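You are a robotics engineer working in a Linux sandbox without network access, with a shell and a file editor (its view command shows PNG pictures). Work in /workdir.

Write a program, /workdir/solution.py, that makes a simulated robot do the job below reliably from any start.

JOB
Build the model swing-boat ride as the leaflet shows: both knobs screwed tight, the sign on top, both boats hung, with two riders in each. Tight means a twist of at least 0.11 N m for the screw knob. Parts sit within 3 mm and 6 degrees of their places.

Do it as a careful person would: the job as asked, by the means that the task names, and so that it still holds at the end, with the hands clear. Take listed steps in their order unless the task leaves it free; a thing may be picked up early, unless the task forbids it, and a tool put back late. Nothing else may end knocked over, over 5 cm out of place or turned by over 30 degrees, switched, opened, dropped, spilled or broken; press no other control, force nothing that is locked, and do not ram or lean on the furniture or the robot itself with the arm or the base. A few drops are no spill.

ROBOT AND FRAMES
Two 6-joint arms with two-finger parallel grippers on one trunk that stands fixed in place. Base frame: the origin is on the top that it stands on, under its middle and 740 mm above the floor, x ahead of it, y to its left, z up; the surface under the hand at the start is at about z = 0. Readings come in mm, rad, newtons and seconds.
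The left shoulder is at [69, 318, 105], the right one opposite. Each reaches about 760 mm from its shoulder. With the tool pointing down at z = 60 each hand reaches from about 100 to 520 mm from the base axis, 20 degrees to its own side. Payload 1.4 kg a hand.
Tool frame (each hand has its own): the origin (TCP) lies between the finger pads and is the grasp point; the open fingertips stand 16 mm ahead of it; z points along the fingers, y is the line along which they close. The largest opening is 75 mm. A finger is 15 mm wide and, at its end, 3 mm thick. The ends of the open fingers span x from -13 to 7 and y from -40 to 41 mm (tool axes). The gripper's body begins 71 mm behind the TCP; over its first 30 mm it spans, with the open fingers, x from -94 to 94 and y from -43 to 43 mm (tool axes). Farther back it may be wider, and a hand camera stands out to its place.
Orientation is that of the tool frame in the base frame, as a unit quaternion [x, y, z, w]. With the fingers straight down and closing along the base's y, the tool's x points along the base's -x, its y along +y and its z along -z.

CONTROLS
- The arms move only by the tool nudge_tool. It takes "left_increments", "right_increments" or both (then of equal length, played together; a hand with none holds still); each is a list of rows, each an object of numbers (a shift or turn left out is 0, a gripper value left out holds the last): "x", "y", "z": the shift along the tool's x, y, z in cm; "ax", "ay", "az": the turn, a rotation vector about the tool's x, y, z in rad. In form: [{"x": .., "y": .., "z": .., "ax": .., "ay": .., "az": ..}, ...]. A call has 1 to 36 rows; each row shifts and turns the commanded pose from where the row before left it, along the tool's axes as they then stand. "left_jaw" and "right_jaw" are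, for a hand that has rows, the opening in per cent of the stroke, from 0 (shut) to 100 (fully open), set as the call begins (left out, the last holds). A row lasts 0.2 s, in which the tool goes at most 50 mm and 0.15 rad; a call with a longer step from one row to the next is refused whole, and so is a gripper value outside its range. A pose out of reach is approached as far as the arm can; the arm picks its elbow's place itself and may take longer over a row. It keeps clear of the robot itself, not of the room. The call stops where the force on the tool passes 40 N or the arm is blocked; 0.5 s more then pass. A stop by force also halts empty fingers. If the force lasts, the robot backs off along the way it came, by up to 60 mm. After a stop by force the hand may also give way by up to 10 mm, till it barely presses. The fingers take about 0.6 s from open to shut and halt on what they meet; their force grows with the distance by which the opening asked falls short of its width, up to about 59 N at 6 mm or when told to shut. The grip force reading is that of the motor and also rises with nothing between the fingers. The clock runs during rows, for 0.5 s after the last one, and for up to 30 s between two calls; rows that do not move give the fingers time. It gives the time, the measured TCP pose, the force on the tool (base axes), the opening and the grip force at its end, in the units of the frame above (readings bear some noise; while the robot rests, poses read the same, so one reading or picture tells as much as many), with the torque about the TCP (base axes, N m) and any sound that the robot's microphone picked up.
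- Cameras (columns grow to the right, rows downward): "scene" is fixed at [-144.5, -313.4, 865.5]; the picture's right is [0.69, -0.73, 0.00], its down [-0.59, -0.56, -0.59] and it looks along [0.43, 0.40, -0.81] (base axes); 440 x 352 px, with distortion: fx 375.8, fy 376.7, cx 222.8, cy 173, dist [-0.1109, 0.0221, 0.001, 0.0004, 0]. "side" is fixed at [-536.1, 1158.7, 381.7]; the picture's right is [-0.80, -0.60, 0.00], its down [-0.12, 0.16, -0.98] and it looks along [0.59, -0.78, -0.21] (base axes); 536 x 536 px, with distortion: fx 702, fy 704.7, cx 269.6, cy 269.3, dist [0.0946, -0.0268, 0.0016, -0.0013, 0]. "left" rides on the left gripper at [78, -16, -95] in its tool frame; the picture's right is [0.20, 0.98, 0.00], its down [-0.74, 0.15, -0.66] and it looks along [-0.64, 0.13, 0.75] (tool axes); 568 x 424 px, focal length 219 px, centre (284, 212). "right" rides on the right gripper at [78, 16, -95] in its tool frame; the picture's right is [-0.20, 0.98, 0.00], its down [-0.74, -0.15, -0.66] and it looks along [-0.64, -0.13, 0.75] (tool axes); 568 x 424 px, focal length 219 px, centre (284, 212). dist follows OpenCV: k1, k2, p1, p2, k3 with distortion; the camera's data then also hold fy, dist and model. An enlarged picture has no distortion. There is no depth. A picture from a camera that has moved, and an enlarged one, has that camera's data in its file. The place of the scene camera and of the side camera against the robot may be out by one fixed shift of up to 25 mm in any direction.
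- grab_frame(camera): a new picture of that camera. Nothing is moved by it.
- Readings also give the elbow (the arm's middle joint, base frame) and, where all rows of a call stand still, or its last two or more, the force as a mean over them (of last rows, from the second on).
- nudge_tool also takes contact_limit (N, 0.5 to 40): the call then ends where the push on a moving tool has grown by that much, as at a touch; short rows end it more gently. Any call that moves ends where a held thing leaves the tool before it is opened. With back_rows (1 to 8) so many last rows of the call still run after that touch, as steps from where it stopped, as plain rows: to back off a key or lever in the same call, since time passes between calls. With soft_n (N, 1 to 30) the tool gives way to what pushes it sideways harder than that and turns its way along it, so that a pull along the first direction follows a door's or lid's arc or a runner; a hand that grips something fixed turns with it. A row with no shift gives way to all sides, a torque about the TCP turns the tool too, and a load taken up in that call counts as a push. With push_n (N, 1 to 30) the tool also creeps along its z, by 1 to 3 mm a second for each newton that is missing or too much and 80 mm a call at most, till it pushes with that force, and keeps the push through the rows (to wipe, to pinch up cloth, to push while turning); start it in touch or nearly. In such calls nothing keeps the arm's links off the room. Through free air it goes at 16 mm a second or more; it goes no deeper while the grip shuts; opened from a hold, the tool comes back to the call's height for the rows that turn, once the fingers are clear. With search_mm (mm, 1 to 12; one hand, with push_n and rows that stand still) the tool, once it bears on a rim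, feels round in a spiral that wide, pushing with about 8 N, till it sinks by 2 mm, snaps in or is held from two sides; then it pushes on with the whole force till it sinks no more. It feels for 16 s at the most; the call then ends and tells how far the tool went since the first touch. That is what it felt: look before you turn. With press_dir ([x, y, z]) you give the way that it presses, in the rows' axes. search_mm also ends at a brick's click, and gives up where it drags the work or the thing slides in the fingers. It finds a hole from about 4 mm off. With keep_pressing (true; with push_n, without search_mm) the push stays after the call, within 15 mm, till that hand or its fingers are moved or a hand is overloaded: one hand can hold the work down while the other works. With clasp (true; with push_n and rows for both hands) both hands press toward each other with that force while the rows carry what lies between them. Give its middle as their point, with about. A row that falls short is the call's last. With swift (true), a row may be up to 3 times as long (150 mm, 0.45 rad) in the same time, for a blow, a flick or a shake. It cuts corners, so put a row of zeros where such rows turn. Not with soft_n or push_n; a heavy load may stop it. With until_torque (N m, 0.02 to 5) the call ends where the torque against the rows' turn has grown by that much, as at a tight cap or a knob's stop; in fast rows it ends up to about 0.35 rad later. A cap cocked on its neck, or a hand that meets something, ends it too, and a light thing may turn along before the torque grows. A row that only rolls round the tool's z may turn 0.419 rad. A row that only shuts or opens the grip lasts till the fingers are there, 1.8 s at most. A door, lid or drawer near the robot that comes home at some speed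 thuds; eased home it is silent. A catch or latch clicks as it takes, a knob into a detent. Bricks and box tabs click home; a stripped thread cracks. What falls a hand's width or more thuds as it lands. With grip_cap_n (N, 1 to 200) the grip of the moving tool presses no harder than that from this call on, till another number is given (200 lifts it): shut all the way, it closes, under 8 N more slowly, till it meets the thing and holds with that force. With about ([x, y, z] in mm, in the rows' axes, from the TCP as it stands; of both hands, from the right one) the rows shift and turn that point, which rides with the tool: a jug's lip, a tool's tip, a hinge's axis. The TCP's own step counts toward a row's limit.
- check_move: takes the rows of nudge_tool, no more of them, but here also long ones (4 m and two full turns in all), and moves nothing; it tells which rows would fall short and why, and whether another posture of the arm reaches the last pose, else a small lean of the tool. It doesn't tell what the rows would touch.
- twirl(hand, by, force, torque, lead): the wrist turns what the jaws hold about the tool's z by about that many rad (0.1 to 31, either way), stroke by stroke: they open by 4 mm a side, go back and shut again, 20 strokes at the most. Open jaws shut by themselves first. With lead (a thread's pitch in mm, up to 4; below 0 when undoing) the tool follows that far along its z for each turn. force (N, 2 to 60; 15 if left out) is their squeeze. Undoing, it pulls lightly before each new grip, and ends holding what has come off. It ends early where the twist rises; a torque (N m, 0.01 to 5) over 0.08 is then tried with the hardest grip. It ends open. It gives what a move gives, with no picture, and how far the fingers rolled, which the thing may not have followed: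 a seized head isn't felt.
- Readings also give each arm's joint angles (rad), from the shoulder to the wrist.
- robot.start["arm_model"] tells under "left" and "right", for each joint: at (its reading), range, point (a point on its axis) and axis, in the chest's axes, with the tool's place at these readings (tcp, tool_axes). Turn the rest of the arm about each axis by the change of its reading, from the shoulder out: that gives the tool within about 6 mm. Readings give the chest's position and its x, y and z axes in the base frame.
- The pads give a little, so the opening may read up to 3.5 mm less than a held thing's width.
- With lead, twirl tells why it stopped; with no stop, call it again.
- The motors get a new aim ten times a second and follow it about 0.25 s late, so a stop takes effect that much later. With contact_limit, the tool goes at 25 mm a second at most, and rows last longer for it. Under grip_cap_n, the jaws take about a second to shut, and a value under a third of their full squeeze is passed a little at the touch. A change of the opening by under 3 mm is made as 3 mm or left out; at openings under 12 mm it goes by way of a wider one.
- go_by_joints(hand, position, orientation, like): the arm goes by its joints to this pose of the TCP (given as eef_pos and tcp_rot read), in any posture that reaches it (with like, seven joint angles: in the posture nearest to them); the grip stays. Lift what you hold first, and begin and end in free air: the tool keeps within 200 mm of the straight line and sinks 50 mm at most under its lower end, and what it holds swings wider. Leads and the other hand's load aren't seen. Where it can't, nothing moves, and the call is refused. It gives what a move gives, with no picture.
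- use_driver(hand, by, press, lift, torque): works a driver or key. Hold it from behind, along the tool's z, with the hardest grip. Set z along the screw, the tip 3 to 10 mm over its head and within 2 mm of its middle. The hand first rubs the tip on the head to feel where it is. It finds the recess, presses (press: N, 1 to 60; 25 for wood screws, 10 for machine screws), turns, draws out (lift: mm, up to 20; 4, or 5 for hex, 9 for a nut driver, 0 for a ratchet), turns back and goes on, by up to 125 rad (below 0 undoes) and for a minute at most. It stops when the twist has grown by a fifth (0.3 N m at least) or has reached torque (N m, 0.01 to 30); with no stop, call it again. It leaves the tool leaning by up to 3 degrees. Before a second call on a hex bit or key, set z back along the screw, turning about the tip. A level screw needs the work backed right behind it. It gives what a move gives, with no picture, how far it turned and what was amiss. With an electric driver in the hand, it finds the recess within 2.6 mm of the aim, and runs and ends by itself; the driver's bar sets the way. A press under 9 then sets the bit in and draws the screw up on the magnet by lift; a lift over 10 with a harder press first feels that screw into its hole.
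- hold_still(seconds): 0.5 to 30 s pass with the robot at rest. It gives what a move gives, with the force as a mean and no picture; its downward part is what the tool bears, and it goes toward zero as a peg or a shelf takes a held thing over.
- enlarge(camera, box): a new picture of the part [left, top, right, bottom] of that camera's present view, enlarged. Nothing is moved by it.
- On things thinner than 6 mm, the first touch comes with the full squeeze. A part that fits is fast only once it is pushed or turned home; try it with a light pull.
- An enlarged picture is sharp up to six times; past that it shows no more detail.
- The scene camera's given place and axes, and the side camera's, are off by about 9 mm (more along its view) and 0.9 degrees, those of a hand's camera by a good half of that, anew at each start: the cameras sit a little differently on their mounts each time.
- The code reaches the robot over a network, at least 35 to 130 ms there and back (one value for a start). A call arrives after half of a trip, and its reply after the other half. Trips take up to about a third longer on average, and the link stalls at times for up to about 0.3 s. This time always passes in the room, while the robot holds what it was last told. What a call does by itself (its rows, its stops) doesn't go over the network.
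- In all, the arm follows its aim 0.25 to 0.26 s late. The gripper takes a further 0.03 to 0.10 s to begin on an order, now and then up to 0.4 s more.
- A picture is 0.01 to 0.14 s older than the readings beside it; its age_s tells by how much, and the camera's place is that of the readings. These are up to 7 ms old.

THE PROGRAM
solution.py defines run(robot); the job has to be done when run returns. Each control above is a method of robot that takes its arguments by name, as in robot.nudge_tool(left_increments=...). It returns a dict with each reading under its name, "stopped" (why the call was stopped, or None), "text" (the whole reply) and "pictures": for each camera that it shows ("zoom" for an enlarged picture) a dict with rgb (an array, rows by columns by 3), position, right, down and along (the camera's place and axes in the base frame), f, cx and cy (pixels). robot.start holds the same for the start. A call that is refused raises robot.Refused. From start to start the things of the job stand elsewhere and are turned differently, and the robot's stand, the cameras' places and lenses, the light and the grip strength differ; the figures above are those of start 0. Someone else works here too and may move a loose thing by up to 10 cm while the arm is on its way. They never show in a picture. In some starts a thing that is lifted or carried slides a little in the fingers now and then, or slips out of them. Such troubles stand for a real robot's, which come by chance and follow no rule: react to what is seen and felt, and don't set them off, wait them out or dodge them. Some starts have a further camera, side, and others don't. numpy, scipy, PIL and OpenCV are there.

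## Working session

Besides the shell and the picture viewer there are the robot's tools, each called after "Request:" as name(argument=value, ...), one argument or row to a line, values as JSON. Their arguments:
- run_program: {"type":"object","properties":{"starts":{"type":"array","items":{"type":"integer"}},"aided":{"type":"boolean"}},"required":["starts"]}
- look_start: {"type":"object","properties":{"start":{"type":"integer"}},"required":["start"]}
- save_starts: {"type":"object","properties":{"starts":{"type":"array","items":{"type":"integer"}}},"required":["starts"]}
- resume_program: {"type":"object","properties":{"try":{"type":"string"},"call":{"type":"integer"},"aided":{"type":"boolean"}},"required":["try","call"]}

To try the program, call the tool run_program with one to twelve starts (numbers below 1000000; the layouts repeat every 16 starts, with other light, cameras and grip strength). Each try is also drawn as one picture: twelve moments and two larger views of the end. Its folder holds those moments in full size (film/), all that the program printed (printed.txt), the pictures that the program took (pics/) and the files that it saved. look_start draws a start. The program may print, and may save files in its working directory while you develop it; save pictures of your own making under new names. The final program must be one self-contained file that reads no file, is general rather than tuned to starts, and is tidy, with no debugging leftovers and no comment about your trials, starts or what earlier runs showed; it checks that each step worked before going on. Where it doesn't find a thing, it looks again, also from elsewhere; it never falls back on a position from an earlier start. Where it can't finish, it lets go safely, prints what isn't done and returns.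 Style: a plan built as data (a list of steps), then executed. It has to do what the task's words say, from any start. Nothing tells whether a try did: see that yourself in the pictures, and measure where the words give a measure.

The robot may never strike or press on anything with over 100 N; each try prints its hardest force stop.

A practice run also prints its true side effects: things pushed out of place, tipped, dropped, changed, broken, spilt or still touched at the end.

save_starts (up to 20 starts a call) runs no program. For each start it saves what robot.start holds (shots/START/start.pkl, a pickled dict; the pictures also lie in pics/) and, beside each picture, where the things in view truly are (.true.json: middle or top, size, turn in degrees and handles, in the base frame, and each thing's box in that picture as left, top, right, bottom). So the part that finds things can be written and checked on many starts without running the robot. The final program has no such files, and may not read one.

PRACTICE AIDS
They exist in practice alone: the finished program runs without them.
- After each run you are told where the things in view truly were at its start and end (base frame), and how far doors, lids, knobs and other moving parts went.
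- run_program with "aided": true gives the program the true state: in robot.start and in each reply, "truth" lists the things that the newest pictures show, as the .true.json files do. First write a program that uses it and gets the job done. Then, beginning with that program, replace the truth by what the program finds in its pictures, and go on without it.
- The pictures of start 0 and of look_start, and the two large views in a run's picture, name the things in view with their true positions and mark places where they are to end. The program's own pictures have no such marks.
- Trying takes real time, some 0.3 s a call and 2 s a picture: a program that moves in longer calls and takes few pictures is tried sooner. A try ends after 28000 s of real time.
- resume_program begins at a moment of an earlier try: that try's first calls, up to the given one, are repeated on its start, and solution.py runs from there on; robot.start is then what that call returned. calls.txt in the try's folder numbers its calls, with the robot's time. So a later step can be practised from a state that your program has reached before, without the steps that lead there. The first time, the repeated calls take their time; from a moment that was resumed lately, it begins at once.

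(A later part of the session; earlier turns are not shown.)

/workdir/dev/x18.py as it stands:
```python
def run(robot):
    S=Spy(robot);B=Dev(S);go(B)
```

```bash
cd /workdir/dev; wc -l p*.py devlib.py devrun.py x18.py; cat build.sh final.sh; cat p0_head.py p1_geom.py
```

```text
    11 p0_head.py
   164 p1_geom.py
   139 p2_vision.py
    83 p3_kin.py
    69 p4_parts.py
   144 p5_track.py
   140 p6_arm.py
   151 p7_plan.py
   108 p8_act.py
   178 p8a_find.py
   146 p8b_scout.py
   242 p9_steps.py
   246 p9a_build.py
   204 p9b_run.py
    62 devlib.py
    46 devrun.py
     2 x18.py
  2135 total
#!/bin/bash
cd /workdir/dev; cat p0_* p1_* p2_* p3_* p4_* p5_* p6_* p7_* p8_* p8a_* p8b_* p9_* p9a_* p9b_* devlib.py devrun.py "$@" > ../solution.py; python3 -m py_compile ../solution.py
#!/bin/bash
cd /workdir/dev; cat p0_* p1_* p2_* p3_* p4_* p5_* p6_* p7_* p8_* p8a_* p8b_* p9_* p9a_* p9b_* > ../solution.py; python3 -m py_compile ../solution.py
"""Builds the model swing-boat ride in the order of its leaflet."""
import collections
import contextlib
import itertools

import cv2
import numpy as np
from scipy.spatial import ConvexHull
from scipy.spatial.transform import Rotation


# ---------------------------------------------------------------- geometry

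X, Y, Z = np.eye(3)


def unit(v):
    return v / np.maximum(np.linalg.norm(v, axis=-1, keepdims=True), 1e-12)


def turn(vector):
    """Rotation matrix of a rotation vector (rad)."""
    return cv2.Rodrigues(np.asarray(vector, float))[0]


def turn_of(matrix):
    """Rotation vector (rad) of a rotation matrix."""
    return Rotation.from_matrix(matrix[:3, :3]).as_rotvec()


def pose(position=(0, 0, 0), rotation=None):
    T = np.eye(4)
    T[:3, 3] = position
    if rotation is not None:
        T[:3, :3] = rotation
    return T


def shift(x=0.0, y=0.0, z=0.0):
    return pose((x, y, z))


def spin(axis, degrees):
    return pose(rotation=turn(axis * np.radians(degrees)))


def inverse(T):
    return pose(-T[:3, :3].T @ T[:3, 3], T[:3, :3].T)


def apply(T, points):
    return np.asarray(points, float) @ T[:3, :3].T + T[:3, 3]


def small(step):
    """Pose of six numbers: a shift (mm) and a rotation vector (rad)."""
    return pose(step[:3], turn(step[3:]))


def gap(A, B):
    """Shift and rotation vector, in the common frame's axes, that take pose A to pose B."""
    return np.r_[B[:3, 3] - A[:3, 3], turn_of(B[:3, :3] @ A[:3, :3].T)]


def between(A, B, part):
    step = gap(A, B) * part
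    return pose(A[:3, 3] + step[:3], turn(step[3:]) @ A[:3, :3])


def heading(T):
    return np.degrees(np.arctan2(T[1, 0], T[0, 0]))


def lean(T):
    return np.degrees(np.arccos(np.clip(T[2, 2], -1, 1)))


class Solid:
    """A convex piece of one colour."""

    def __init__(self, points, colour):
        points = np.asarray(points, float)
        hull = ConvexHull(points)
        _, first, face = np.unique(hull.equations.round(5) + 0.0, axis=0, return_index=True, return_inverse=True)
        self.planes, self.colour = hull.equations[first], colour
        self.corners, self.triangles = points[hull.vertices], points[hull.simplices]
        self.normals = hull.equations[:, :3]
        self.middle = (self.corners.min(0) + self.corners.max(0)) / 2
        self.radius = np.linalg.norm(self.corners - self.middle, axis=1).max()
        face = face.ravel()
        self.edges = [(points[a], points[b], self.planes[face[i], :3], self.planes[face[j], :3])
                      for i, corners in enumerate(hull.simplices)
                      for k, j in enumerate(hull.neighbors[i]) if i < j and face[i] != face[j]
                      for a, b in [np.delete(corners, k)]]

    def depth(self, points):
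        """How far outside (above 0) or inside (below 0) the points lie."""
        return (points @ self.planes[:, :3].T + self.planes[:, 3]).max(1)

    def hit(self, origin, rays):
        """Distance along each unit ray to the piece, inf where it misses."""
        found = np.full(len(rays), np.inf)
        to_middle = self.middle - origin
        near = np.flatnonzero(to_middle @ to_middle - np.maximum(rays @ to_middle, 0) ** 2 < self.radius ** 2)
        if len(near):
            slope = rays[near] @ self.planes[:, :3].T
            reach = -(self.planes[:, :3] @ origin + self.planes[:, 3]) / np.where(abs(slope) < 1e-9, 1e-9, slope)
            enter = np.where(slope < -1e-9, reach, 0).max(1)
            leave = np.where(slope < -1e-9, np.inf, reach).min(1)
            found[near] = np.where(enter < leave, enter, np.inf)
        return found


def box(x, y, z, colour):
    return Solid([(a, b, c) for a in x for b in y for c in z], colour)


def slab(outline, axis, half, colour):
    """An outline (across, up), thickened along the x (0) or y (1) axis."""
    return Solid([(s, a, up) if axis == 0 else (a, s, up) for a, up in outline for s in (-half, half)], colour)


def circle(radius, count=24):
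    angle = (np.arange(count) + 0.5) * 2 * np.pi / count
    return radius * (1 + (np.pi / count) ** 2 / 3) * np.c_[np.cos(angle), np.sin(angle)]


def lathe(profile, colour, axis=2, count=24):
    """A turned piece from (radius, height) pairs, round the z (2) or x (0) axis."""
    return Solid([(a, b, h) if axis == 2 else (h, a, b) for r, h in profile for a, b in circle(r, count)], colour)


def oblong(half_x, half_y):
    return np.array([(-half_x, -half_y), (half_x, -half_y), (half_x, half_y), (-half_x, half_y)], float)


class Shape:
    """A thing's solids and the rims of its holes, with points spread along all their edges."""

    def __init__(self, solids, rims=(), spacing=1.5):
        self.solids = solids
        rows = []
        for index, solid in enumerate(solids):
            rows += [(a, b, m, n, index, False) for a, b, m, n in solid.edges]
        for index, outline, height in rims:
            loop = np.c_[outline, np.full(len(outline), height)]
            rows += [(a, b, Z, unit(np.cross(Z, b - a)), index, True) for a, b in zip(loop, np.roll(loop, -1, 0))]
        counts = [max(1, round(np.linalg.norm(row[1] - row[0]) / spacing)) for row in rows]
        start, end, first, second, owner, rim = (np.repeat(np.array(column), counts, axis=0) for column in zip(*rows))
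        points = start + (end - start) * np.concatenate([(np.arange(n) + 0.5) / n for n in counts])[:, None]
        free = np.all([solid.depth(points) > -0.2 for solid in solids], axis=0)
        self.points, self.tangents = points[free], unit(end - start)[free]
        self.first, self.second, self.owner, self.rim = first[free], second[free], owner[free], rim[free]
        self.corners = np.vstack([solid.corners for solid in solids])
        self.low, self.high = self.corners.min(0), self.corners.max(0)
        self.middle = (self.low + self.high) / 2
        self.radius = np.linalg.norm(self.corners - self.middle, axis=1).max()
        self.planes = np.vstack([solid.planes for solid in solids])
        self.firsts = np.cumsum([0] + [len(solid.planes) for solid in solids[:-1]])
        probes = np.vstack([self.corners, self.points])
        self.probes = probes[np.unique(probes // 2.5, axis=0, return_index=True)[1]]

    def distance(self, points, cap):
        """How far the nearest of the points is from the shape, up to the cap; below 0 inside."""
        near = points[np.all((points > self.low - cap) & (points < self.high + cap), axis=1)]
        if not len(near):
            return cap
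        return min(cap, np.maximum.reduceat(near @ self.planes[:, :3].T + self.planes[:, 3], self.firsts, axis=1).min())


def apart(first, A, second, B, cap):
    """Distance between two shapes at the poses A and B, up to the cap."""
    T = inverse(A) @ B
    cap = first.distance(apply(T, second.probes), cap)
    return second.distance(apply(inverse(T), first.probes), cap) if cap > 0 else cap
```

```bash
cd /workdir/dev; cat p2_vision.py p3_kin.py p4_parts.py
```

```text
# ---------------------------------------------------------------- seeing

# Colour: hue range (degrees), saturation range and brightness range.
COLOURS = {
    "green": ((95, 175), (0.2, 2), (0.08, 2)),
    "lawn": ((46, 175), (0.19, 2), (0.08, 2)),
    "red": ((-20, 11), (0.36, 2), (0.15, 2)),
    "yellow": ((38, 68), (0.33, 2), (0.35, 2)),
    "orange": ((10, 31), (0.61, 2), (0.33, 2)),
    "blue": ((-155, -110), (0.3, 2), (0.12, 2)),
    "wood": ((16, 40), (0.29, 0.66), (0.15, 2)),
    "white": ((-999, 999), (-1, 0.26), (0.47, 2)),
    "dark": ((-999, 999), (-1, 2), (-1, 0.36)),
    "finger": ((-999, 999), (-1, 0.3), (-1, 0.55)),
}
SOFTNESS = (5.0, 0.12, 0.15)
GREY = np.array([1.05, 1.0, 0.945])


def likeness(rgb, colour):
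    """How well (0 to 1) pixels, as floats from 0 to 1, match a named colour."""
    hsv = cv2.cvtColor(rgb, cv2.COLOR_RGB2HSV)
    hsv[..., 0] = (hsv[..., 0] + 180) % 360 - 180
    if colour in ("orange", "wood"):
        hsv[..., 1] *= 1 + 0.035 * np.clip(27 - hsv[..., 0], 0, 9)
    match = 1.0
    for k, (low, high) in enumerate(COLOURS[colour]):
        match = match * np.clip(0.5 + np.minimum(hsv[..., k] - low, high - hsv[..., k]) / SOFTNESS[k], 0, 1)
    return match


def camera_pose(data):
    return pose(data["position"], Rotation.from_matrix(np.c_[data["right"], data["down"], data["along"]]).as_matrix())


class Picture:
    """An undistorted picture; points are given in the camera's frame (right, down, along)."""

    def __init__(self, data, camera):
        self.rgb, self.camera = (data["rgb"] * camera.gains / 255).astype(np.float32), camera
        self.f, self.centre = data["f"], np.array([data["cx"], data["cy"]]) - 0.5
        self.size = np.array(self.rgb.shape[1::-1])

    def project(self, points):
        return points[..., :2] / np.maximum(points[..., 2:], 1e-3) * self.f + self.centre

    def rays(self, pixels):
        return unit(np.c_[(pixels - self.centre) / self.f, np.ones(len(pixels))])

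    def holds(self, pixels, margin=0):
        return np.all((pixels >= margin) & (pixels <= self.size - 1 - margin), axis=-1)

    def sample(self, pixels):
        pixels = pixels.astype(np.float32)
        return cv2.remap(self.rgb, pixels[..., 0], pixels[..., 1], cv2.INTER_LINEAR, borderMode=cv2.BORDER_REPLICATE)


def cast(rays, scene):
    """Distance to, and colour of, what each ray from the camera meets first; scene lists (shape, pose)."""
    nearest, colour = np.full(len(rays), np.inf), np.full(len(rays), "", dtype="U8")
    for shape, T in scene:
        middle = apply(T, shape.middle)
        near = np.flatnonzero(middle @ middle - np.maximum(rays @ middle, 0) ** 2 < shape.radius ** 2)
        if len(near):
            origin, local = inverse(T)[:3, 3], rays[near] @ T[:3, :3]
            for solid in shape.solids:
                distance = solid.hit(origin, local)
                first = distance < nearest[near]
                nearest[near[first]], colour[near[first]] = distance[first], solid.colour
    return nearest, colour


def outline(picture, shape, T, scene, most=220):
    """Edge points of a shape that should show in the picture: indices, and outward normals in it."""
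    view = shape.points - inverse(T)[:3, 3]
    facing = np.sum(view * shape.first, 1), np.sum(view * shape.second, 1)
    index = np.flatnonzero(np.where(shape.rim, facing[0] < -0.15 * np.linalg.norm(view, axis=1),
                                    facing[0] * facing[1] < 0))
    points = apply(T, shape.points[index])
    pixels = picture.project(points)
    keep = (points[:, 2] > 15) & picture.holds(pixels, 4)
    keep &= np.array([solid.colour in COLOURS for solid in shape.solids])[shape.owner[index]]
    index, points, pixels = index[keep], points[keep], pixels[keep]
    if not len(index):
        return index, pixels
    ahead = picture.project(points + 0.1 * shape.tangents[index] @ T[:3, :3].T) - pixels
    normals = unit(ahead[:, ::-1] * [1, -1])
    outward = np.where(shape.rim[index, None], shape.second[index], shape.first[index] + shape.second[index])
    middles = apply(T, np.array([solid.middle for solid in shape.solids])[shape.owner[index]])
    inner = np.where(shape.rim[index, None], points - 0.1 * outward @ T[:3, :3].T, points + 0.01 * (middles - points))
    normals *= np.where(np.sum((picture.project(inner) - pixels) * normals, 1) > 0, -1, 1)[:, None]
    cell = np.c_[pixels // 2.5, np.round(normals)].astype(int)
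    pick = np.sort(np.unique(cell, axis=0, return_index=True)[1])
    pick = pick[np.linspace(0, len(pick) - 1, min(len(pick), 2 * most)).astype(int)]
    index, points, pixels, normals = index[pick], points[pick], pixels[pick], normals[pick]

    distance = np.linalg.norm(points, axis=1)
    own = np.array([solid.colour for solid in shape.solids])[shape.owner[index]]
    depth, colour = cast(picture.rays(np.vstack([pixels - 1.5 * normals, pixels + 2.5 * normals])), scene)
    (inside, outside), (near, far) = colour.reshape(2, -1), depth.reshape(2, -1)
    slack = np.where(shape.rim[index], 3 + 20 * distance / picture.f, 0)
    keep = (inside == own) & (cast(unit(points), scene)[0] > distance - 1.5)
    keep &= np.where(shape.rim[index], (outside == own) & (np.minimum(near, far) > distance - slack),
                     (outside != own) & (far > distance - 6))
    pick = np.flatnonzero(keep)
    pick = pick[np.linspace(0, len(pick) - 1, min(len(pick), most)).astype(int)]
    return index[pick], normals[pick]


def find_edges(picture, pixels, normals, colours, rims, reach):
    """Searches along each normal for the thing's edge: offsets (px) and how clear each edge is (0 to 1)."""
    band = 3
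    offsets = np.arange(-reach - band - 1, reach + band + 2)
    line = pixels[:, None] + offsets[None, :, None] * normals[:, None]
    across = (normals[:, ::-1] * [1, -1])[:, None]
    rgb = sum(picture.sample(line + side * across) for side in (-1, 0, 1)) / np.float32(3)
    level = np.zeros(rgb.shape[:2])
    for colour in set(colours):
        level[colours == colour] = likeness(rgb[colours == colour], colour)
    total, light = np.cumsum(level, 1), np.cumsum(rgb[..., 1] + 0.02, 1)
    at = np.arange(band + 1, len(offsets) - band - 1)
    within, beyond = (total[:, at - 1] - total[:, at - band - 1]) / band, (total[:, at + band] - total[:, at]) / band
    brightening = (light[:, at + band] - light[:, at]) / (light[:, at - 1] - light[:, at - band - 1])
    step = np.where(rims[:, None], np.clip(3 - 3 * brightening, 0, 1) * within, within - beyond)
    step = np.where((colours == "finger")[:, None], np.clip(3 - 3 / brightening, 0, 1) * within, step)
    step = np.where((colours == "white")[:, None], np.maximum(step, np.clip(5 - 5 * brightening, 0, 1) * within), step)
    slope = np.zeros(rgb.shape[:2])
    slope[:, 1:-1] = np.linalg.norm(rgb[:, 2:] - rgb[:, :-2], axis=2)
    clear = np.maximum(step, 0) * np.clip(slope[:, at] / 0.15, 0, 1)
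    clear *= picture.holds(line[:, at], 2)
    score = clear * (1 + slope[:, at]) * np.exp(-0.5 * (offsets[at] / (reach + 1)) ** 2)
    rows, best = np.arange(len(pixels)), score.argmax(1)
    around = at[best, None] + np.arange(-1, 2)
    peak = np.take_along_axis(around, slope[rows[:, None], around].argmax(1)[:, None], 1)[:, 0]
    before, top, after = (slope[rows, peak + k] for k in (-1, 0, 1))
    fine = np.clip(0.5 * (after - before) / np.maximum(2 * top - before - after, 1e-3), -0.7, 0.7)
    return offsets[peak] + fine, clear[rows, best]


# ---------------------------------------------------------------- the arms' kinematics

JOINTS = [0, 1, 3, 4, 5, 6]
DOWN = np.diag([-1.0, 1.0, -1.0, 1.0])


def tool_pose(position, azimuth, tilt):
    """Fingers closing level, leaning from straight down toward the azimuth by the tilt (degrees)."""
    return pose(position) @ spin(Z, azimuth) @ spin(Y, -tilt) @ DOWN


def wrap(angle):
    return (angle + np.pi) % (2 * np.pi) - np.pi


class Kinematics:
    """One arm as its motors read it: a turning base, three parallel hinges and a two-joint wrist."""

    def __init__(self, model, chest):
        self.at = np.array(model["at"])[JOINTS]
        self.low, self.high = np.array(model["range"])[JOINTS].T
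        self.points = np.array(model["point"])[JOINTS] + chest
        self.axes = unit(np.array(model["axis"])[JOINTS])
        self.tool = pose(np.add(model["tcp"], chest), Rotation.from_matrix(np.transpose(model["tool_axes"])).as_matrix())
        self.crosses = np.cross(self.axes[:, None], -np.eye(3))
        along = np.linalg.lstsq(np.c_[self.axes[4], -self.axes[5]], self.points[5] - self.points[4], rcond=None)[0]
        wrist = self.points[4] + along[0] * self.axes[4]
        self.wrist = apply(inverse(self.tool), wrist)
        self.roll_axis, self.bend_axis = self.axes[5] @ self.tool[:3, :3], self.axes[4] @ self.tool[:3, :3]
        out = np.cross(self.axes[1], Z)
        self.azimuth = np.arctan2(out[1], out[0])
        flat = lambda v: v @ out + 1j * v[..., 2]
        chain = flat(np.vstack([self.points[1:4], wrist]) - self.points[0])
        self.shoulder, self.links = chain[0], np.diff(chain)
        self.bend_way = np.sign(np.cross(self.axes[4], self.axes[5]) @ self.axes[1])
        self.roll_way = flat(self.axes[5])
        self.bend = np.arcsin(self.axes[5] @ self.axes[1])
        self.bend_flat = flat(self.axes[4])

    def forward(self, q):
        """The tool's pose, and each joint's axis and point."""
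        angle = (q - self.at)[:, None, None]
        turns = np.eye(3) + np.sin(angle) * self.crosses + (1 - np.cos(angle)) * self.crosses @ self.crosses
        R, t, axes, points = np.eye(3), np.zeros(3), np.zeros((6, 3)), np.zeros((6, 3))
        for j in range(6):
            axes[j], points[j] = R @ self.axes[j], R @ self.points[j] + t
            R = R @ turns[j]
            t = points[j] - R @ self.points[j]
        return pose(t, R) @ self.tool, axes, points

    def jacobian(self, q, point=None, on_tool=(0, 0, 0)):
        """Shift of a point riding on the tool, and the tool's turn, for each joint's turn."""
        T, axes, points = self.forward(q)
        return np.vstack([np.cross(axes, (apply(T, on_tool) if point is None else point) - points).T, axes.T])

    def solve(self, T):
        """Joint angles for a tool pose, elbow up; None where the arm is too short."""
        wrist = apply(T, self.wrist) - self.points[0]
        azimuth = np.arctan2(wrist[1], wrist[0])
        out = np.array([np.cos(azimuth), np.sin(azimuth), 0])
        side, roll_axis = np.cross(Z, out), T[:3, :3] @ self.roll_axis
        pitch = (roll_axis @ out + 1j * roll_axis[2]) / self.roll_way
        pitch /= abs(pitch) + 1e-12
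        span = wrist @ out + 1j * wrist[2] - pitch * self.links[2] - self.shoulder
        upper, fore = abs(self.links[:2])
        cosine = (abs(span) ** 2 + upper ** 2 - fore ** 2) / (2 * abs(span) * upper)
        if abs(cosine) > 1:
            return None
        elbow = upper * span / abs(span) * np.exp(1j * np.arccos(cosine))
        hinges = np.diff(np.r_[0, -np.angle([elbow / self.links[0], (span - elbow) / self.links[1], pitch])])
        bend_axis = (pitch * self.bend_flat).real * out + (pitch * self.bend_flat).imag * Z
        carried = T[:3, :3] @ self.bend_axis
        change = np.r_[(azimuth - self.azimuth) * self.axes[0, 2], hinges,
                       (np.arcsin(np.clip(roll_axis @ side, -1, 1)) - self.bend) * self.bend_way,
                       np.arctan2(np.cross(bend_axis, carried) @ roll_axis, bend_axis @ carried)]
        middle = (self.low + self.high) / 2
        return middle + wrap(self.at + change - middle)

    def room(self, q):
        """How far (rad) the joints are from their ends."""
        return -1.0 if q is None else float(np.minimum(q - self.low, self.high - q).min())


# ---------------------------------------------------------------- the kit and the gripper (mm)

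BASE_TOP, BOARD_TOP = 22.0, 20.0
SLOT_X, TENON_DEPTH = 100.0, 14.0
SHOULDER, STUD_TOP, PITCH, BEAM_HALF = 135.0, 156.0, 1.0, 6.0
TAB_DEPTH, HANGER_X, PIVOT = 11.0, 50.0, 107.0
DECK, SEAT_Y, SEAT_DEPTH = 21.8, 29.0, 12.0
BEAM_AXIS = BASE_TOP + SHOULDER + BEAM_HALF
SIDES = (-1, 1)


def mirrored(half_outline):
    return [(side * a, up) for side in SIDES for a, up in half_outline]


def kit_shapes():
    frame = [slab(mirrored([(56.3, 0), (52, 11.8)]), 0, 5.8, "red"),
             slab(mirrored([(14.3, 112), (11.8, SHOULDER)]), 0, 5.8, "red"),
             box((-5.8, 5.8), (-30, 30), (-TENON_DEPTH, 0), "tenon"),
             box((-3.7, 3.7), (-26, 26), (56.3, 64), "yellow"),
             lathe([(3, SHOULDER), (3, STUD_TOP - 1), (2, STUD_TOP)], "brass", count=12)]
    frame += [slab([(s * 52, 11.8), (s * 40.5, 11.8), (s * 2.8, 112), (s * 14.3, 112)], 0, 5.8, "red") for s in SIDES]
    beam = [box((-20, 20), (-9, 9), (-BEAM_HALF, BEAM_HALF), "yellow")]
    beam += [box((s * 88.2, s * 112), (-11, 11), (-BEAM_HALF, BEAM_HALF), "yellow") for s in SIDES]
    beam += [lathe([(5, s * 20), (5, s * 88.2)], "yellow", 0) for s in SIDES]
    beam += [lathe([(7.8, s * x - 0.9), (7.8, s * x + 0.9)], "green", 0) for s in SIDES for x in (41.2, 59.2)]
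    boat = [slab(mirrored([(28.2, 0), (43.9, 9), (49.1, DECK)]), 0, 14.8, "orange")]
    boat += [slab([(s * 43, DECK), (s * 49.1, DECK), (s * 51.8, 28.5)], 0, 14.8, "orange") for s in SIDES]
    boat += [slab(piece, 0, 3.8, "white") for piece in (
        [(-3, DECK), (3, DECK), (3, 48.7), (-3, 51.2)], [(3, 48.7), (-3, 51.2), (12, 71), (18.2, 69)],
        [(12, 71), (18.2, 69), (18.2, 103.5), (12, 103.5)],
        [(18.2, 103.5), (12, 103.5), (0, 117.2), (0, 135.4), (12.1, 131.4)],
        [(-17.9, 103.5), (-11, 103.5), (0, 117.2), (0, 135.4), (-12.1, 131.4)])]
    knob = [lathe([(12.9, 6.7), (13.1, 11.4), (13.1, 20.3), (10.1, 24.8)], "blue"),
            lathe([(10.1, 24.8), (5.5, 27.4), (1, 28.4)], "yellow"), lathe([(9, 0), (9, 6.7)], "brass")]
    rider = [lathe([(8.8, 0), (8.8, 19.4), (3.6, 23.5)], "blue"), lathe([(4, 23.5), (7, 28), (7, 33)], "skin"),
             lathe([(7.5, 33), (7.5, 36), (4, 38.5), (1, 39)], "dark")]
    sign = [slab(mirrored([(34, 0), (34, 26), (17.9, 32.9)]) + [(0, 36)], 1, 3, "white"),
            box((-12, 12), (-3, 3), (-TAB_DEPTH, 0), "tenon")]
    return {
        "board": Shape([box((-120, 120), (-140, 140), (0, BOARD_TOP), "wood")]),
        "base": Shape([box((-125, 125), (-65, 65), (0, BASE_TOP), "lawn")],
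                      [(0, oblong(6.35, 30.5) + [s * SLOT_X, 0], BASE_TOP) for s in SIDES]),
        "frame": Shape(frame),
        "beam": Shape(beam, [(0, oblong(12.6, 3.6), BEAM_HALF)]
                      + [(k + 1, circle(3.7, 16) + [s * SLOT_X, 0], BEAM_HALF) for k, s in enumerate(SIDES)]),
        "boat": Shape(boat, [(0, circle(9.5) + [0, s * SEAT_Y], DECK) for s in SIDES]),
        "knob": Shape(knob), "rider": Shape(rider), "sign": Shape(sign),
    }


def finger_shape(side):
    """One finger, its pad at y = 0. A cut gives z, then x, inner y and outer y at its two edges."""
    cuts = [(15.8, -3.9, 0, 2, 6.1, 0, 2.7), (12, -8.4, 0, 4.4, 6.4, -0.2, 3.5), (-10.6, -28.2, 0.7, 6.1, 6.4, 0.6, 7.4),
            (-23.7, -42, 1.6, 10.1, 6.7, 1.4, 12.4), (-46.6, -77.4, 5, 14, 6.8, 2.7, 21.9), (-62, -94, 5, 20, 7, 3, 27)]
    rings = [[(x, side * y, cut[0]) for x, *ys in (cut[1:4], cut[4:]) for y in ys] for cut in cuts]
    return Shape([Solid(a + b, "finger" if a[0][2] > -40 else "steel") for a, b in zip(rings, rings[1:])], spacing=2)


def palm_shape():
    motor = Solid([(x - 44.5, y, z) for x, y in circle(33, 12) for z in (-87, -200)], "steel")
    return Shape([box((-94, 8), (-45, 45), (-90, -60), "steel"), motor,
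                  box((-20, 65), (-25, 25), (-134, -112), "steel")], spacing=8)


def camera_shape():
    return Shape([box((-20, 20), (-20, 20), (-34, -1), "steel")], spacing=8)
```

```bash
cd /workdir/dev; cat p5_track.py p6_arm.py p7_plan.py
```

```text
# ---------------------------------------------------------------- what the robot believes

def adjoint(T):
    """Takes a small shift and turn in T's own axes to the same motion in the outer frame."""
    A = np.zeros((6, 6))
    A[:3, :3] = A[3:, 3:] = T[:3, :3]
    A[:3, 3:] = np.cross(T[:3, 3], T[:3, :3].T).T
    return A


def spread(x=0.0, y=0.0, z=0.0, about_x=0.0, about_y=0.0, about_z=0.0):
    """Standard deviations of a pose, given in mm and degrees."""
    return np.r_[x, y, z, np.radians([about_x, about_y, about_z])]


class Body:
    """Something that rides on a parent (or the table); its pose's error is six entries of the world's state."""

    def __init__(self, world, kind, shape, parent, local, doubt):
        self.world, self.kind, self.shape, self.parent, self.local = world, kind, shape, parent, local
        self.slots, self.found, self.sightings = world.grow(doubt), True, 0
        world.bodies.append(self)

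    @property
    def pose(self):
        own = self.local @ small(self.world.state[self.slots])
        return own if self.parent is None else self.parent.pose @ own

    def motions(self):
        """How each entry of the state moves this body."""
        G = np.zeros((6, len(self.world.state))) if self.parent is None else self.parent.motions()
        G[:, self.slots] += adjoint(self.pose)
        return G

    def loosen(self, doubt, frame=None):
        """Adds doubt, given in the axes of a frame (the body's own if left out)."""
        A = np.diag(doubt) if frame is None else adjoint(inverse(self.pose) @ frame) * doubt
        self.world.doubt[self.slots, self.slots] += A @ A.T

    def put(self, parent, T, doubt, frame=None):
        """From now on the body rides on this parent; it stands at T."""
        self.parent, self.local = parent, T if parent is None else inverse(parent.pose) @ T
        self.world.doubt[self.slots, :] = self.world.doubt[:, self.slots] = 0
        self.loosen(doubt, frame)

    def carrier(self):
        """The arm that this body moves with, if any."""
        return self.parent and self.parent.carrier()


class World:
    """Poses of all things and the errors of both arms, kept in one Kalman filter."""

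    def __init__(self):
        self.state, self.doubt, self.bodies = np.zeros(0), np.zeros((0, 0)), []

    def grow(self, doubt):
        slots = slice(len(self.state), len(self.state) + len(doubt))
        self.state, self.doubt = np.r_[self.state, np.zeros(len(doubt))], np.pad(self.doubt, (0, len(doubt)))
        self.doubt[slots, slots] = np.diag(np.square(doubt))
        return slots

    def save(self):
        return self.state.copy(), self.doubt.copy(), [(body.parent, body.local, body.found) for body in self.bodies]

    def restore(self, saved):
        self.state, self.doubt = saved[0].copy(), saved[1].copy()
        for body, standing in zip(self.bodies, saved[2]):
            body.parent, body.local, body.found = standing

    def scene(self, camera):
        view = inverse(camera)
        return [(body.shape, view @ body.pose) for body in self.bodies if body.shape and body.found]

    def levers(self, picture, body, points, normals):
        """Edge points in the picture, and how far each moves along its normal for a small motion of the body."""
        C, points = picture.camera.pose, apply(body.pose, points)
        seen = apply(inverse(C), points)
        push = np.c_[normals, -np.sum(normals * seen[:, :2], 1) / seen[:, 2]] * picture.f / seen[:, 2:] @ C[:3, :3].T
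        return picture.project(seen), np.c_[push, np.cross(points, push)], picture.f / seen[:, 2]

    def anchor(self, picture, body, T, blur):
        """Moves the state so that the body shows in the picture as one at T now would, within the blur (mm)."""
        corners = np.repeat(list(itertools.product(*zip(body.shape.low, body.shape.high))), 2, axis=0)
        normals, prior = np.tile(np.eye(2), (8, 1)), self.state.copy()
        wanted = picture.project(apply(inverse(picture.camera.pose) @ T, corners))
        for _ in range(3):
            pixels, levers, scale = self.levers(picture, body, corners, normals)
            H = levers @ (body.motions() - picture.camera.motions())
            gain = self.doubt @ H.T @ np.linalg.inv(H @ self.doubt @ H.T + np.diag((2 * blur * scale) ** 2))
            self.state = prior + gain @ (np.sum((wanted - pixels) * normals, 1) + H @ (self.state - prior))
        self.doubt = self.doubt - gain @ H @ self.doubt

    def fit(self, pictures, bodies):
        """Moves the state till the bodies' outlines lie on the pictures' edges; gives each body's match."""
        prior, doubt, match = self.state.copy(), self.doubt, {}
        reaches, outlines = {}, {}
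        for stage in range(7):
            scenes = {picture: self.scene(picture.camera.pose) for picture in pictures}
            sightings, last = [], stage > 0
            for picture, body in itertools.product(pictures, bodies):
                key = picture, body
                if reaches.get(key, np.inf) > 7:
                    outlines[key] = outline(picture, body.shape, inverse(picture.camera.pose) @ body.pose, scenes[picture])
                index, normals = outlines[key]
                if len(index) < 8:
                    reaches[key] = 8 if stage < 2 else 0
                    continue
                G = body.motions() - picture.camera.motions()
                pixels, levers, scale = self.levers(picture, body, body.shape.points[index], normals)
                wander = np.sqrt(np.percentile(np.sum(levers @ (G @ doubt @ G.T) * levers, 1), 80))
                reach = int(np.clip(max(3 * wander + 1, 0.4 * reaches.get(key, 0)), 3, 45))
                reaches[key], last = reach, last and reach <= max(4, 0.8 * scale.mean())
                if reach > 1.2 * body.shape.radius * scale.mean():
                    continue
                colours = np.array([solid.colour for solid in body.shape.solids])[body.shape.owner[index]]
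                offsets, clear = find_edges(picture, pixels, normals, colours, body.shape.rim[index], reach)
                noise = np.hypot(max(0.4, reach / 7), 0.2 * scale)
                weight = clear * (clear > 0.25) * min(1, 30 / len(index)) / noise ** 2
                sightings.append((picture, body, index, normals, pixels + offsets[:, None] * normals, weight, noise, clear))
            for _ in range(3):
                information, pull, match = np.zeros_like(doubt), np.zeros_like(prior), {}
                for picture, body, index, normals, edges, weight, noise, clear in sightings:
                    G = body.motions() - picture.camera.motions()
                    pixels, levers, scale = self.levers(picture, body, body.shape.points[index], normals)
                    miss = np.sum((edges - pixels) * normals, 1)
                    trust = weight / (1 + (miss / (2 * noise)) ** 2)
                    swelling = trust / (trust.sum() + 1 / (0.3 ** 2 + (0.2 * scale.mean()) ** 2))
                    weighted = (levers - swelling @ levers).T * trust
                    information += G.T @ (weighted @ levers) @ G
                    pull += G.T @ (weighted @ miss)
                    close = (clear > 0.25) & (abs(miss) < np.maximum(1.2, 0.7 * scale))
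                    match[body] = np.add(match.get(body, (0, 0)), (close.sum(), len(close)))
                doubt = np.linalg.solve(np.eye(len(prior)) + self.doubt @ information, self.doubt)
                self.state = prior + doubt @ (pull + information @ (self.state - prior))
            if last:
                break
        self.doubt = (doubt + doubt.T) / 2
        for body in self.bodies:
            body.local = body.local @ small(self.state[body.slots])
            self.state[body.slots] = 0
        return {body: good / count for body, (good, count) in match.items()}


# ---------------------------------------------------------------- the arms

STROKE = 75.0
OFFSET_DOUBT = np.radians([2.5, 0.6, 0.7, 2.5, 1.3, 1.4])
SLACK = np.radians([0.14, 0.03, 0.0, 0.03, 0.075, 0.055])
SAG = np.radians([0, 0.2, -0.05, 0.33, 0.7, 0]) / 100
FRICTION = np.radians([0.27, 0.6, 0.5, 0.5, 0.4, 0.37])
STIFFNESS = 1000 * np.array([80, 80, 80, 12, 10, 10])
GRIPPER_MIDDLE = (-40, 0, -90)
ELBOW_LIMIT = np.radians(152)
ROW_KEYS = ("x", "y", "z", "ax", "ay", "az")


class Arm:
    """An arm's readings, its last command, and where its tool truly is by the errors learnt from pictures."""

    def __init__(self, world, name, start):
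        self.world, self.name = world, name
        self.kin = Kinematics(start["arm_model"][name], start["chest position"])
        self.kin.high[2] = min(self.kin.high[2], ELBOW_LIMIT)
        self.mount = Body(world, "mount", None, None, pose(self.kin.points[0]), spread(10, 6, 4, 0.4, 1.2))
        self.offsets, self.stray = world.grow(OFFSET_DOUBT), world.grow(np.zeros(6))
        self.q, self.slack, self.band = None, np.zeros(6), FRICTION
        self.cache, self.viewed, self.held, self.grip = (None, None), np.eye(4), None, None
        self.fingers = [Body(world, "finger", finger_shape(side), self, np.eye(4), spread()) for side in SIDES]
        self.read(start)
        self.command = self.aim = self.q
        lens = start["pictures"][name]
        mounted = inverse(self.kin.forward(self.q)[0]) @ camera_pose(lens)
        self.camera = Body(world, "camera", camera_shape(), self, mounted, spread(4, 4, 9, 0.6, 0.6, 0.6))
        self.camera.gains = np.ones(3)
        self.lens = Picture(lens, self.camera)
        self.palm = Body(world, "palm", palm_shape(), self, np.eye(4), spread())

    def read(self, reply):
        T = pose(reply[self.name + "_eef_pos"], Rotation.from_quat(reply[self.name + "_tcp_rot"]).as_matrix())
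        q = self.kin.solve(T)
        if q is None:
            q = np.array(reply[self.name + "_joint angles"])[JOINTS]
        if self.q is not None and abs(q - self.q).max() > 0.002:
            self.slack = np.clip(self.slack - (q - self.q), -SLACK, SLACK)
            self.forget(0.08, min(0.9, np.exp(-4 * abs(q - self.q).max())))
        self.q, self.width = q, reply[self.name + "_gripper_width"]
        self.force = np.array(reply[self.name + "_contact_force"])
        self.grip_force = reply[self.name + "_finger_force"]
        for finger, side in zip(self.fingers, SIDES):
            finger.local = shift(y=side * self.width / 2)

    @contextlib.contextmanager
    def supposing(self, q):
        """Within this, the arm counts as standing in another posture."""
        actual, self.q = self.q, q
        try:
            yield
        finally:
            self.q = actual

    def forget(self, degrees, kept=0.0):
        """Lets the joints' passing errors fade; new ones of this size take their place."""
        world, slots = self.world, self.stray
        world.state[slots] *= kept
        world.doubt[slots, :] *= kept
        world.doubt[:, slots] *= kept
        world.doubt[slots, slots] += np.eye(6) * np.radians(degrees) ** 2 * (1 - kept ** 2)

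    def error(self, q):
        """True less read joint angles, leaving out what passes."""
        return self.world.state[self.offsets] - SAG * self.kin.jacobian(q, None, GRIPPER_MIDDLE)[2]

    def frames(self):
        key = self.q.tobytes() + self.world.state[self.mount.slots.start:self.stray.stop].tobytes() + self.mount.local.tobytes()
        if self.cache[0] != key:
            self.cache = key, self.chain(self.q, self.slack + self.world.state[self.stray])
        return self.cache[1]

    def chain(self, q, passing=0.0):
        """True tool pose, joint axes and joint points at these readings."""
        T, axes, points = self.kin.forward(q + self.error(q) + passing)
        M = self.mount.pose @ shift(*-self.kin.points[0])
        return M @ T, axes @ M[:3, :3].T, apply(M, points)

    @property
    def pose(self):
        return self.frames()[0]

    def motions(self):
        _, axes, points = self.frames()
        G = self.mount.motions()
        G[:, self.offsets] = G[:, self.stray] = np.vstack([np.cross(points, axes).T, axes.T])
        return G

    def carrier(self):
        return self

    def joints_for(self, T):
        """Readings at which the tool truly stands at T; None out of reach."""
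        q = self.kin.solve(pose(self.kin.points[0]) @ inverse(self.mount.pose) @ T)
        return None if q is None else q - self.error(q)

    def joints_near(self, T):
        """The same for a pose close by, where the errors just seen still hold."""
        there, here = self.joints_for(T), self.joints_for(self.pose)
        if there is None or here is None:
            raise Setback(f"the {self.name} arm is out of reach")
        return self.q + there - here

    def lead(self, force, point):
        """How far the command has to lead the soft joints for a point riding on the tool to push with this force."""
        return force @ self.kin.jacobian(self.q, None, apply(inverse(self.pose), point))[:3] / STIFFNESS

    def rows(self, commands):
        """Rows of nudge_tool that lead the command through these joint angles."""
        rows = []
        for q in np.clip(commands, self.kin.low + 0.012, self.kin.high - 0.012):
            A, B = self.kin.forward(self.command)[0], self.kin.forward(q)[0]
            way, self.command = gap(A, B), q
            count = int(max(np.linalg.norm(way[:3]) / 48, np.linalg.norm(way[3:]) / 0.145)) + 1
            for k in range(count):
                step = inverse(between(A, B, k / count)) @ between(A, B, (k + 1) / count)
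                rows.append(dict(zip(ROW_KEYS, np.r_[step[:3, 3] / 10, turn_of(step)].tolist())))
        return rows

    def balls(self, q):
        """Centres and radii of balls that cover the arm (first rows) and the gripper (last four)."""
        T, _, points = self.kin.forward(q)
        joints = np.vstack([points[0] * [1, 1, 0], points[1:4], apply(T, self.kin.wrist)])
        links = [np.linspace(a, b, count, endpoint=False) for a, b, count in zip(joints, joints[1:], (2, 6, 6, 2))]
        gripper = apply(T, [(-44, 0, -150), (-44, 0, -80), (-8, 0, -18), (88, 0, -112)])
        return np.vstack([*links, gripper]), np.r_[50, 50, [36] * 14, 38, 76, 64, 36]

    def posted(self, azimuth, radius, height, tilt, roll=0):
        """A tool pose given round the arm's own base."""
        foot = pose(self.kin.points[0] * [1, 1, 0]) @ spin(Z, azimuth)
        return foot @ tool_pose((radius, 0, height), 0, tilt) @ spin(Z, roll)

    def levers(self, q):
        """About how far (mm) the hand goes for a radian of each joint."""
        return np.linalg.norm(self.kin.jacobian(q)[:3], axis=0) * 0.6 + 60


# ---------------------------------------------------------------- planning

MAST = np.linspace((0, 0, 0), (-90, 15, 300), 8), 45.0
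ARMS_APART = 52


class Setback(Exception):
    """A step did not work out; the message says how."""


# A family of grips: the point of the thing that the pads close on, `bite` mm ahead of the TCP; the tool's azimuths and
# tilts; the thing's width there, the openings for letting go and for taking; the height to come from; and a merit.
Hold = collections.namedtuple("Hold", "point azimuths tilts bite width release opening hover merit", defaults=[0])
ALL_ROUND = range(0, 360, 10)
HOLDS = {
    "base": [Hold((side * 115.7, 0, 17), (90, 270), range(-20, 41, 10), 11, 18.6, 27, 29, 35) for side in SIDES],
    "frame": [Hold((0, 0, 124), (0, 180), range(-30, 51, 5), 6, 27, 40, 46, 35),
              Hold((0, 0, 124), (90, 270), range(0, 51, 5), 6, 11.6, 26, 32, 35, -1)],
    "beam": [Hold((0, 0, 0), (0, 180), range(-35, 51, 5), 8, 18, 34, 40, 30)],
    "knob": [Hold((0, 0, 15), ALL_ROUND, range(0, 46, 5), 8, 26, 38, 46, 32)],
    "sign": [Hold((0, 0, 20), (0, 180), range(-35, 56, 5), 4, 6, 26, 30, 36)],
    "boat": [Hold((0, 0, 128), (90, 270), range(-35, 66, 5), 10, 7.6, 15.5, 28, 30)],
    "hung boat": [Hold((0, y, z), (90, 270), range(-50, 66, 5), 12, 7.6, 17, 17, 18) for y, z in ((0, 129), (-12, 122))],
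    "rider": [Hold((0, 0, 14), ALL_ROUND, range(-15, 16, 5), 11, 18, 27, 38, 42)],
}


class Grip:
    """One way to hold a thing; pose is the tool's in the thing's axes."""

    def __init__(self, hold, azimuth, tilt):
        self.point, self.azimuth, self.tilt = np.array(hold.point, float), azimuth, tilt
        self.width, self.release, self.opening, self.hover = hold.width, hold.release, hold.opening, hold.hover
        self.pose = tool_pose(hold.point, azimuth, tilt) @ shift(z=-hold.bite)
        self.merit = hold.merit - abs(tilt) / 70


def grips_for(kind):
    return [Grip(hold, azimuth, tilt) for hold in HOLDS[kind] for azimuth in hold.azimuths for tilt in hold.tilts]


def between_balls(centres, radii, other_centres, other_radii):
    return (np.linalg.norm(centres[:, None] - other_centres, axis=2) - radii[:, None] - other_radii).min()


class Space:
    """The free room round one arm, with the things (and the other arm, if given) standing as they do now."""

    def __init__(self, arm, other, fixtures, skip=()):
        self.arm = arm
        bodies = [body for body in arm.world.bodies if body.shape and body.found and body not in skip
                  and body.carrier() in (None, other)]
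        self.obstacles = [(body.shape, body.pose) for body in bodies] + fixtures
        self.middles = np.array([apply(T, shape.middle) for shape, T in self.obstacles])
        self.radii = np.array([shape.radius for shape, _ in self.obstacles])
        centres, radii = other.balls(other.q) if other else (np.zeros((0, 3)), np.zeros(0))
        self.robot = np.vstack([centres, MAST[0]]), np.r_[radii + ARMS_APART, np.full(len(MAST[0]), MAST[1])]
        self.load = arm.held and arm.held not in skip and (arm.held.shape, arm.held.local)

    def hand_room(self, T, width, cap):
        arm = self.arm
        moving = [(finger.shape, shift(y=side * width / 2)) for finger, side in zip(arm.fingers, SIDES)]
        moving += [(arm.palm.shape, np.eye(4)), (arm.camera.shape, arm.camera.local)] + ([self.load] if self.load else [])
        for shape, local in moving:
            A = T @ local
            gaps = np.linalg.norm(self.middles - apply(A, shape.middle), axis=1) - self.radii - shape.radius
            for k in np.flatnonzero(gaps < cap):
                cap = apart(*self.obstacles[k], shape, A, cap)
                if cap <= 0:
                    return cap
        return cap

    def arm_room(self, q):
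        """Distance of the arm from the robot's other parts and of its links from the things."""
        centres, radii = self.arm.balls(q)
        room = min(between_balls(centres[2:], radii[2:], *self.robot),
                   between_balls(centres[-4:], radii[-4:], centres[:7], radii[:7]), 30)
        links = centres[3:-4]
        for k in np.flatnonzero(np.linalg.norm(self.middles[:, None] - links, axis=2).min(1) < self.radii + 50):
            shape, T = self.obstacles[k]
            room = min(room, shape.distance(apply(inverse(T), links), 70) - 40)
        return room

    def room(self, q, width, cap):
        if self.arm.kin.room(q) < 0.015:
            return -5.0
        cap = min(cap, self.arm_room(q))
        return cap if cap <= 0 else self.hand_room(self.arm.chain(q)[0], width, cap)

    def passable(self, a, b, width, margin):
        """Whether the straight way between two postures keeps the margin."""
        length = abs(b - a) @ self.arm.levers(a)
        done = 0.0
        while done < length:
            room = self.room(a + (b - a) * done / length, width, margin + 20)
            if room < margin:
                return False
            done += max(5.0, 1.5 * (room - margin / 2))
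        return True

    def route(self, goal, width):
        """Postures that lead from the present one to the goal; two trees grow toward each other."""
        kin = self.arm.kin
        start = np.clip(self.arm.q, kin.low + 0.02, kin.high - 0.02)
        ends = min(self.room(q, width, 25) for q in (start, goal))
        if ends <= 0:
            raise Setback(f"the {self.arm.name} arm has no room")
        random = np.random.default_rng(0)
        for margin in (min(14.0, 0.8 * ends), min(7.0, 0.6 * ends)):
            trees = [[start]], [[goal]]
            if self.passable(start, goal, width, margin):
                return [goal]
            for trial in range(250):
                own, other = trees[trial % 2], trees[1 - trial % 2]
                path = own[random.integers(len(own))]
                T = self.arm.chain(path[-1])[0]
                step = random.normal([0, 0, 60], [45, 45, 40]) * random.uniform(0.4, 1.6)
                q = self.arm.joints_for(pose(step) @ T @ spin(Y, -random.uniform(-10, 25)))
                if q is None:
                    continue
                q = np.clip(q, kin.low + 0.06, kin.high - 0.06)
                if self.room(q, width, margin + 1) < margin or not self.passable(path[-1], q, width, margin):
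                    continue
                own.append(path + [q])
                for meeting in sorted(other, key=lambda p: -self.arm.chain(p[-1])[0][2, 3])[:2]:
                    if self.passable(q, meeting[-1], width, margin):
                        whole = own[-1] + meeting[::-1]
                        return self.shortened(whole[::-1] if trial % 2 else whole, width, margin)[1:]
        raise Setback(f"the {self.arm.name} arm finds no free way")

    def shortened(self, path, width, margin):
        for skip in range(len(path) - 2, 0, -1):
            if self.passable(path[skip - 1], path[skip + 1], width, margin):
                del path[skip]
        return path

    def merit(self, poses, widths, least):
        """How good a series of tool poses is by its room, or None where one can't be taken."""
        postures = [self.arm.joints_for(T) for T in poses]
        joint_room = min(self.arm.kin.room(q) for q in postures)
        if joint_room < 0.05 * least:
            return None
        room = 8.0
        for q, width in zip(postures, widths):
            room = self.room(q, width, room)
            if room < least:
                return None
        stretch = max(0.0, 0.9 - min(q[2] for q in postures))
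        return np.log(room) + np.log(min(joint_room, 0.22)) / 2 - stretch
```

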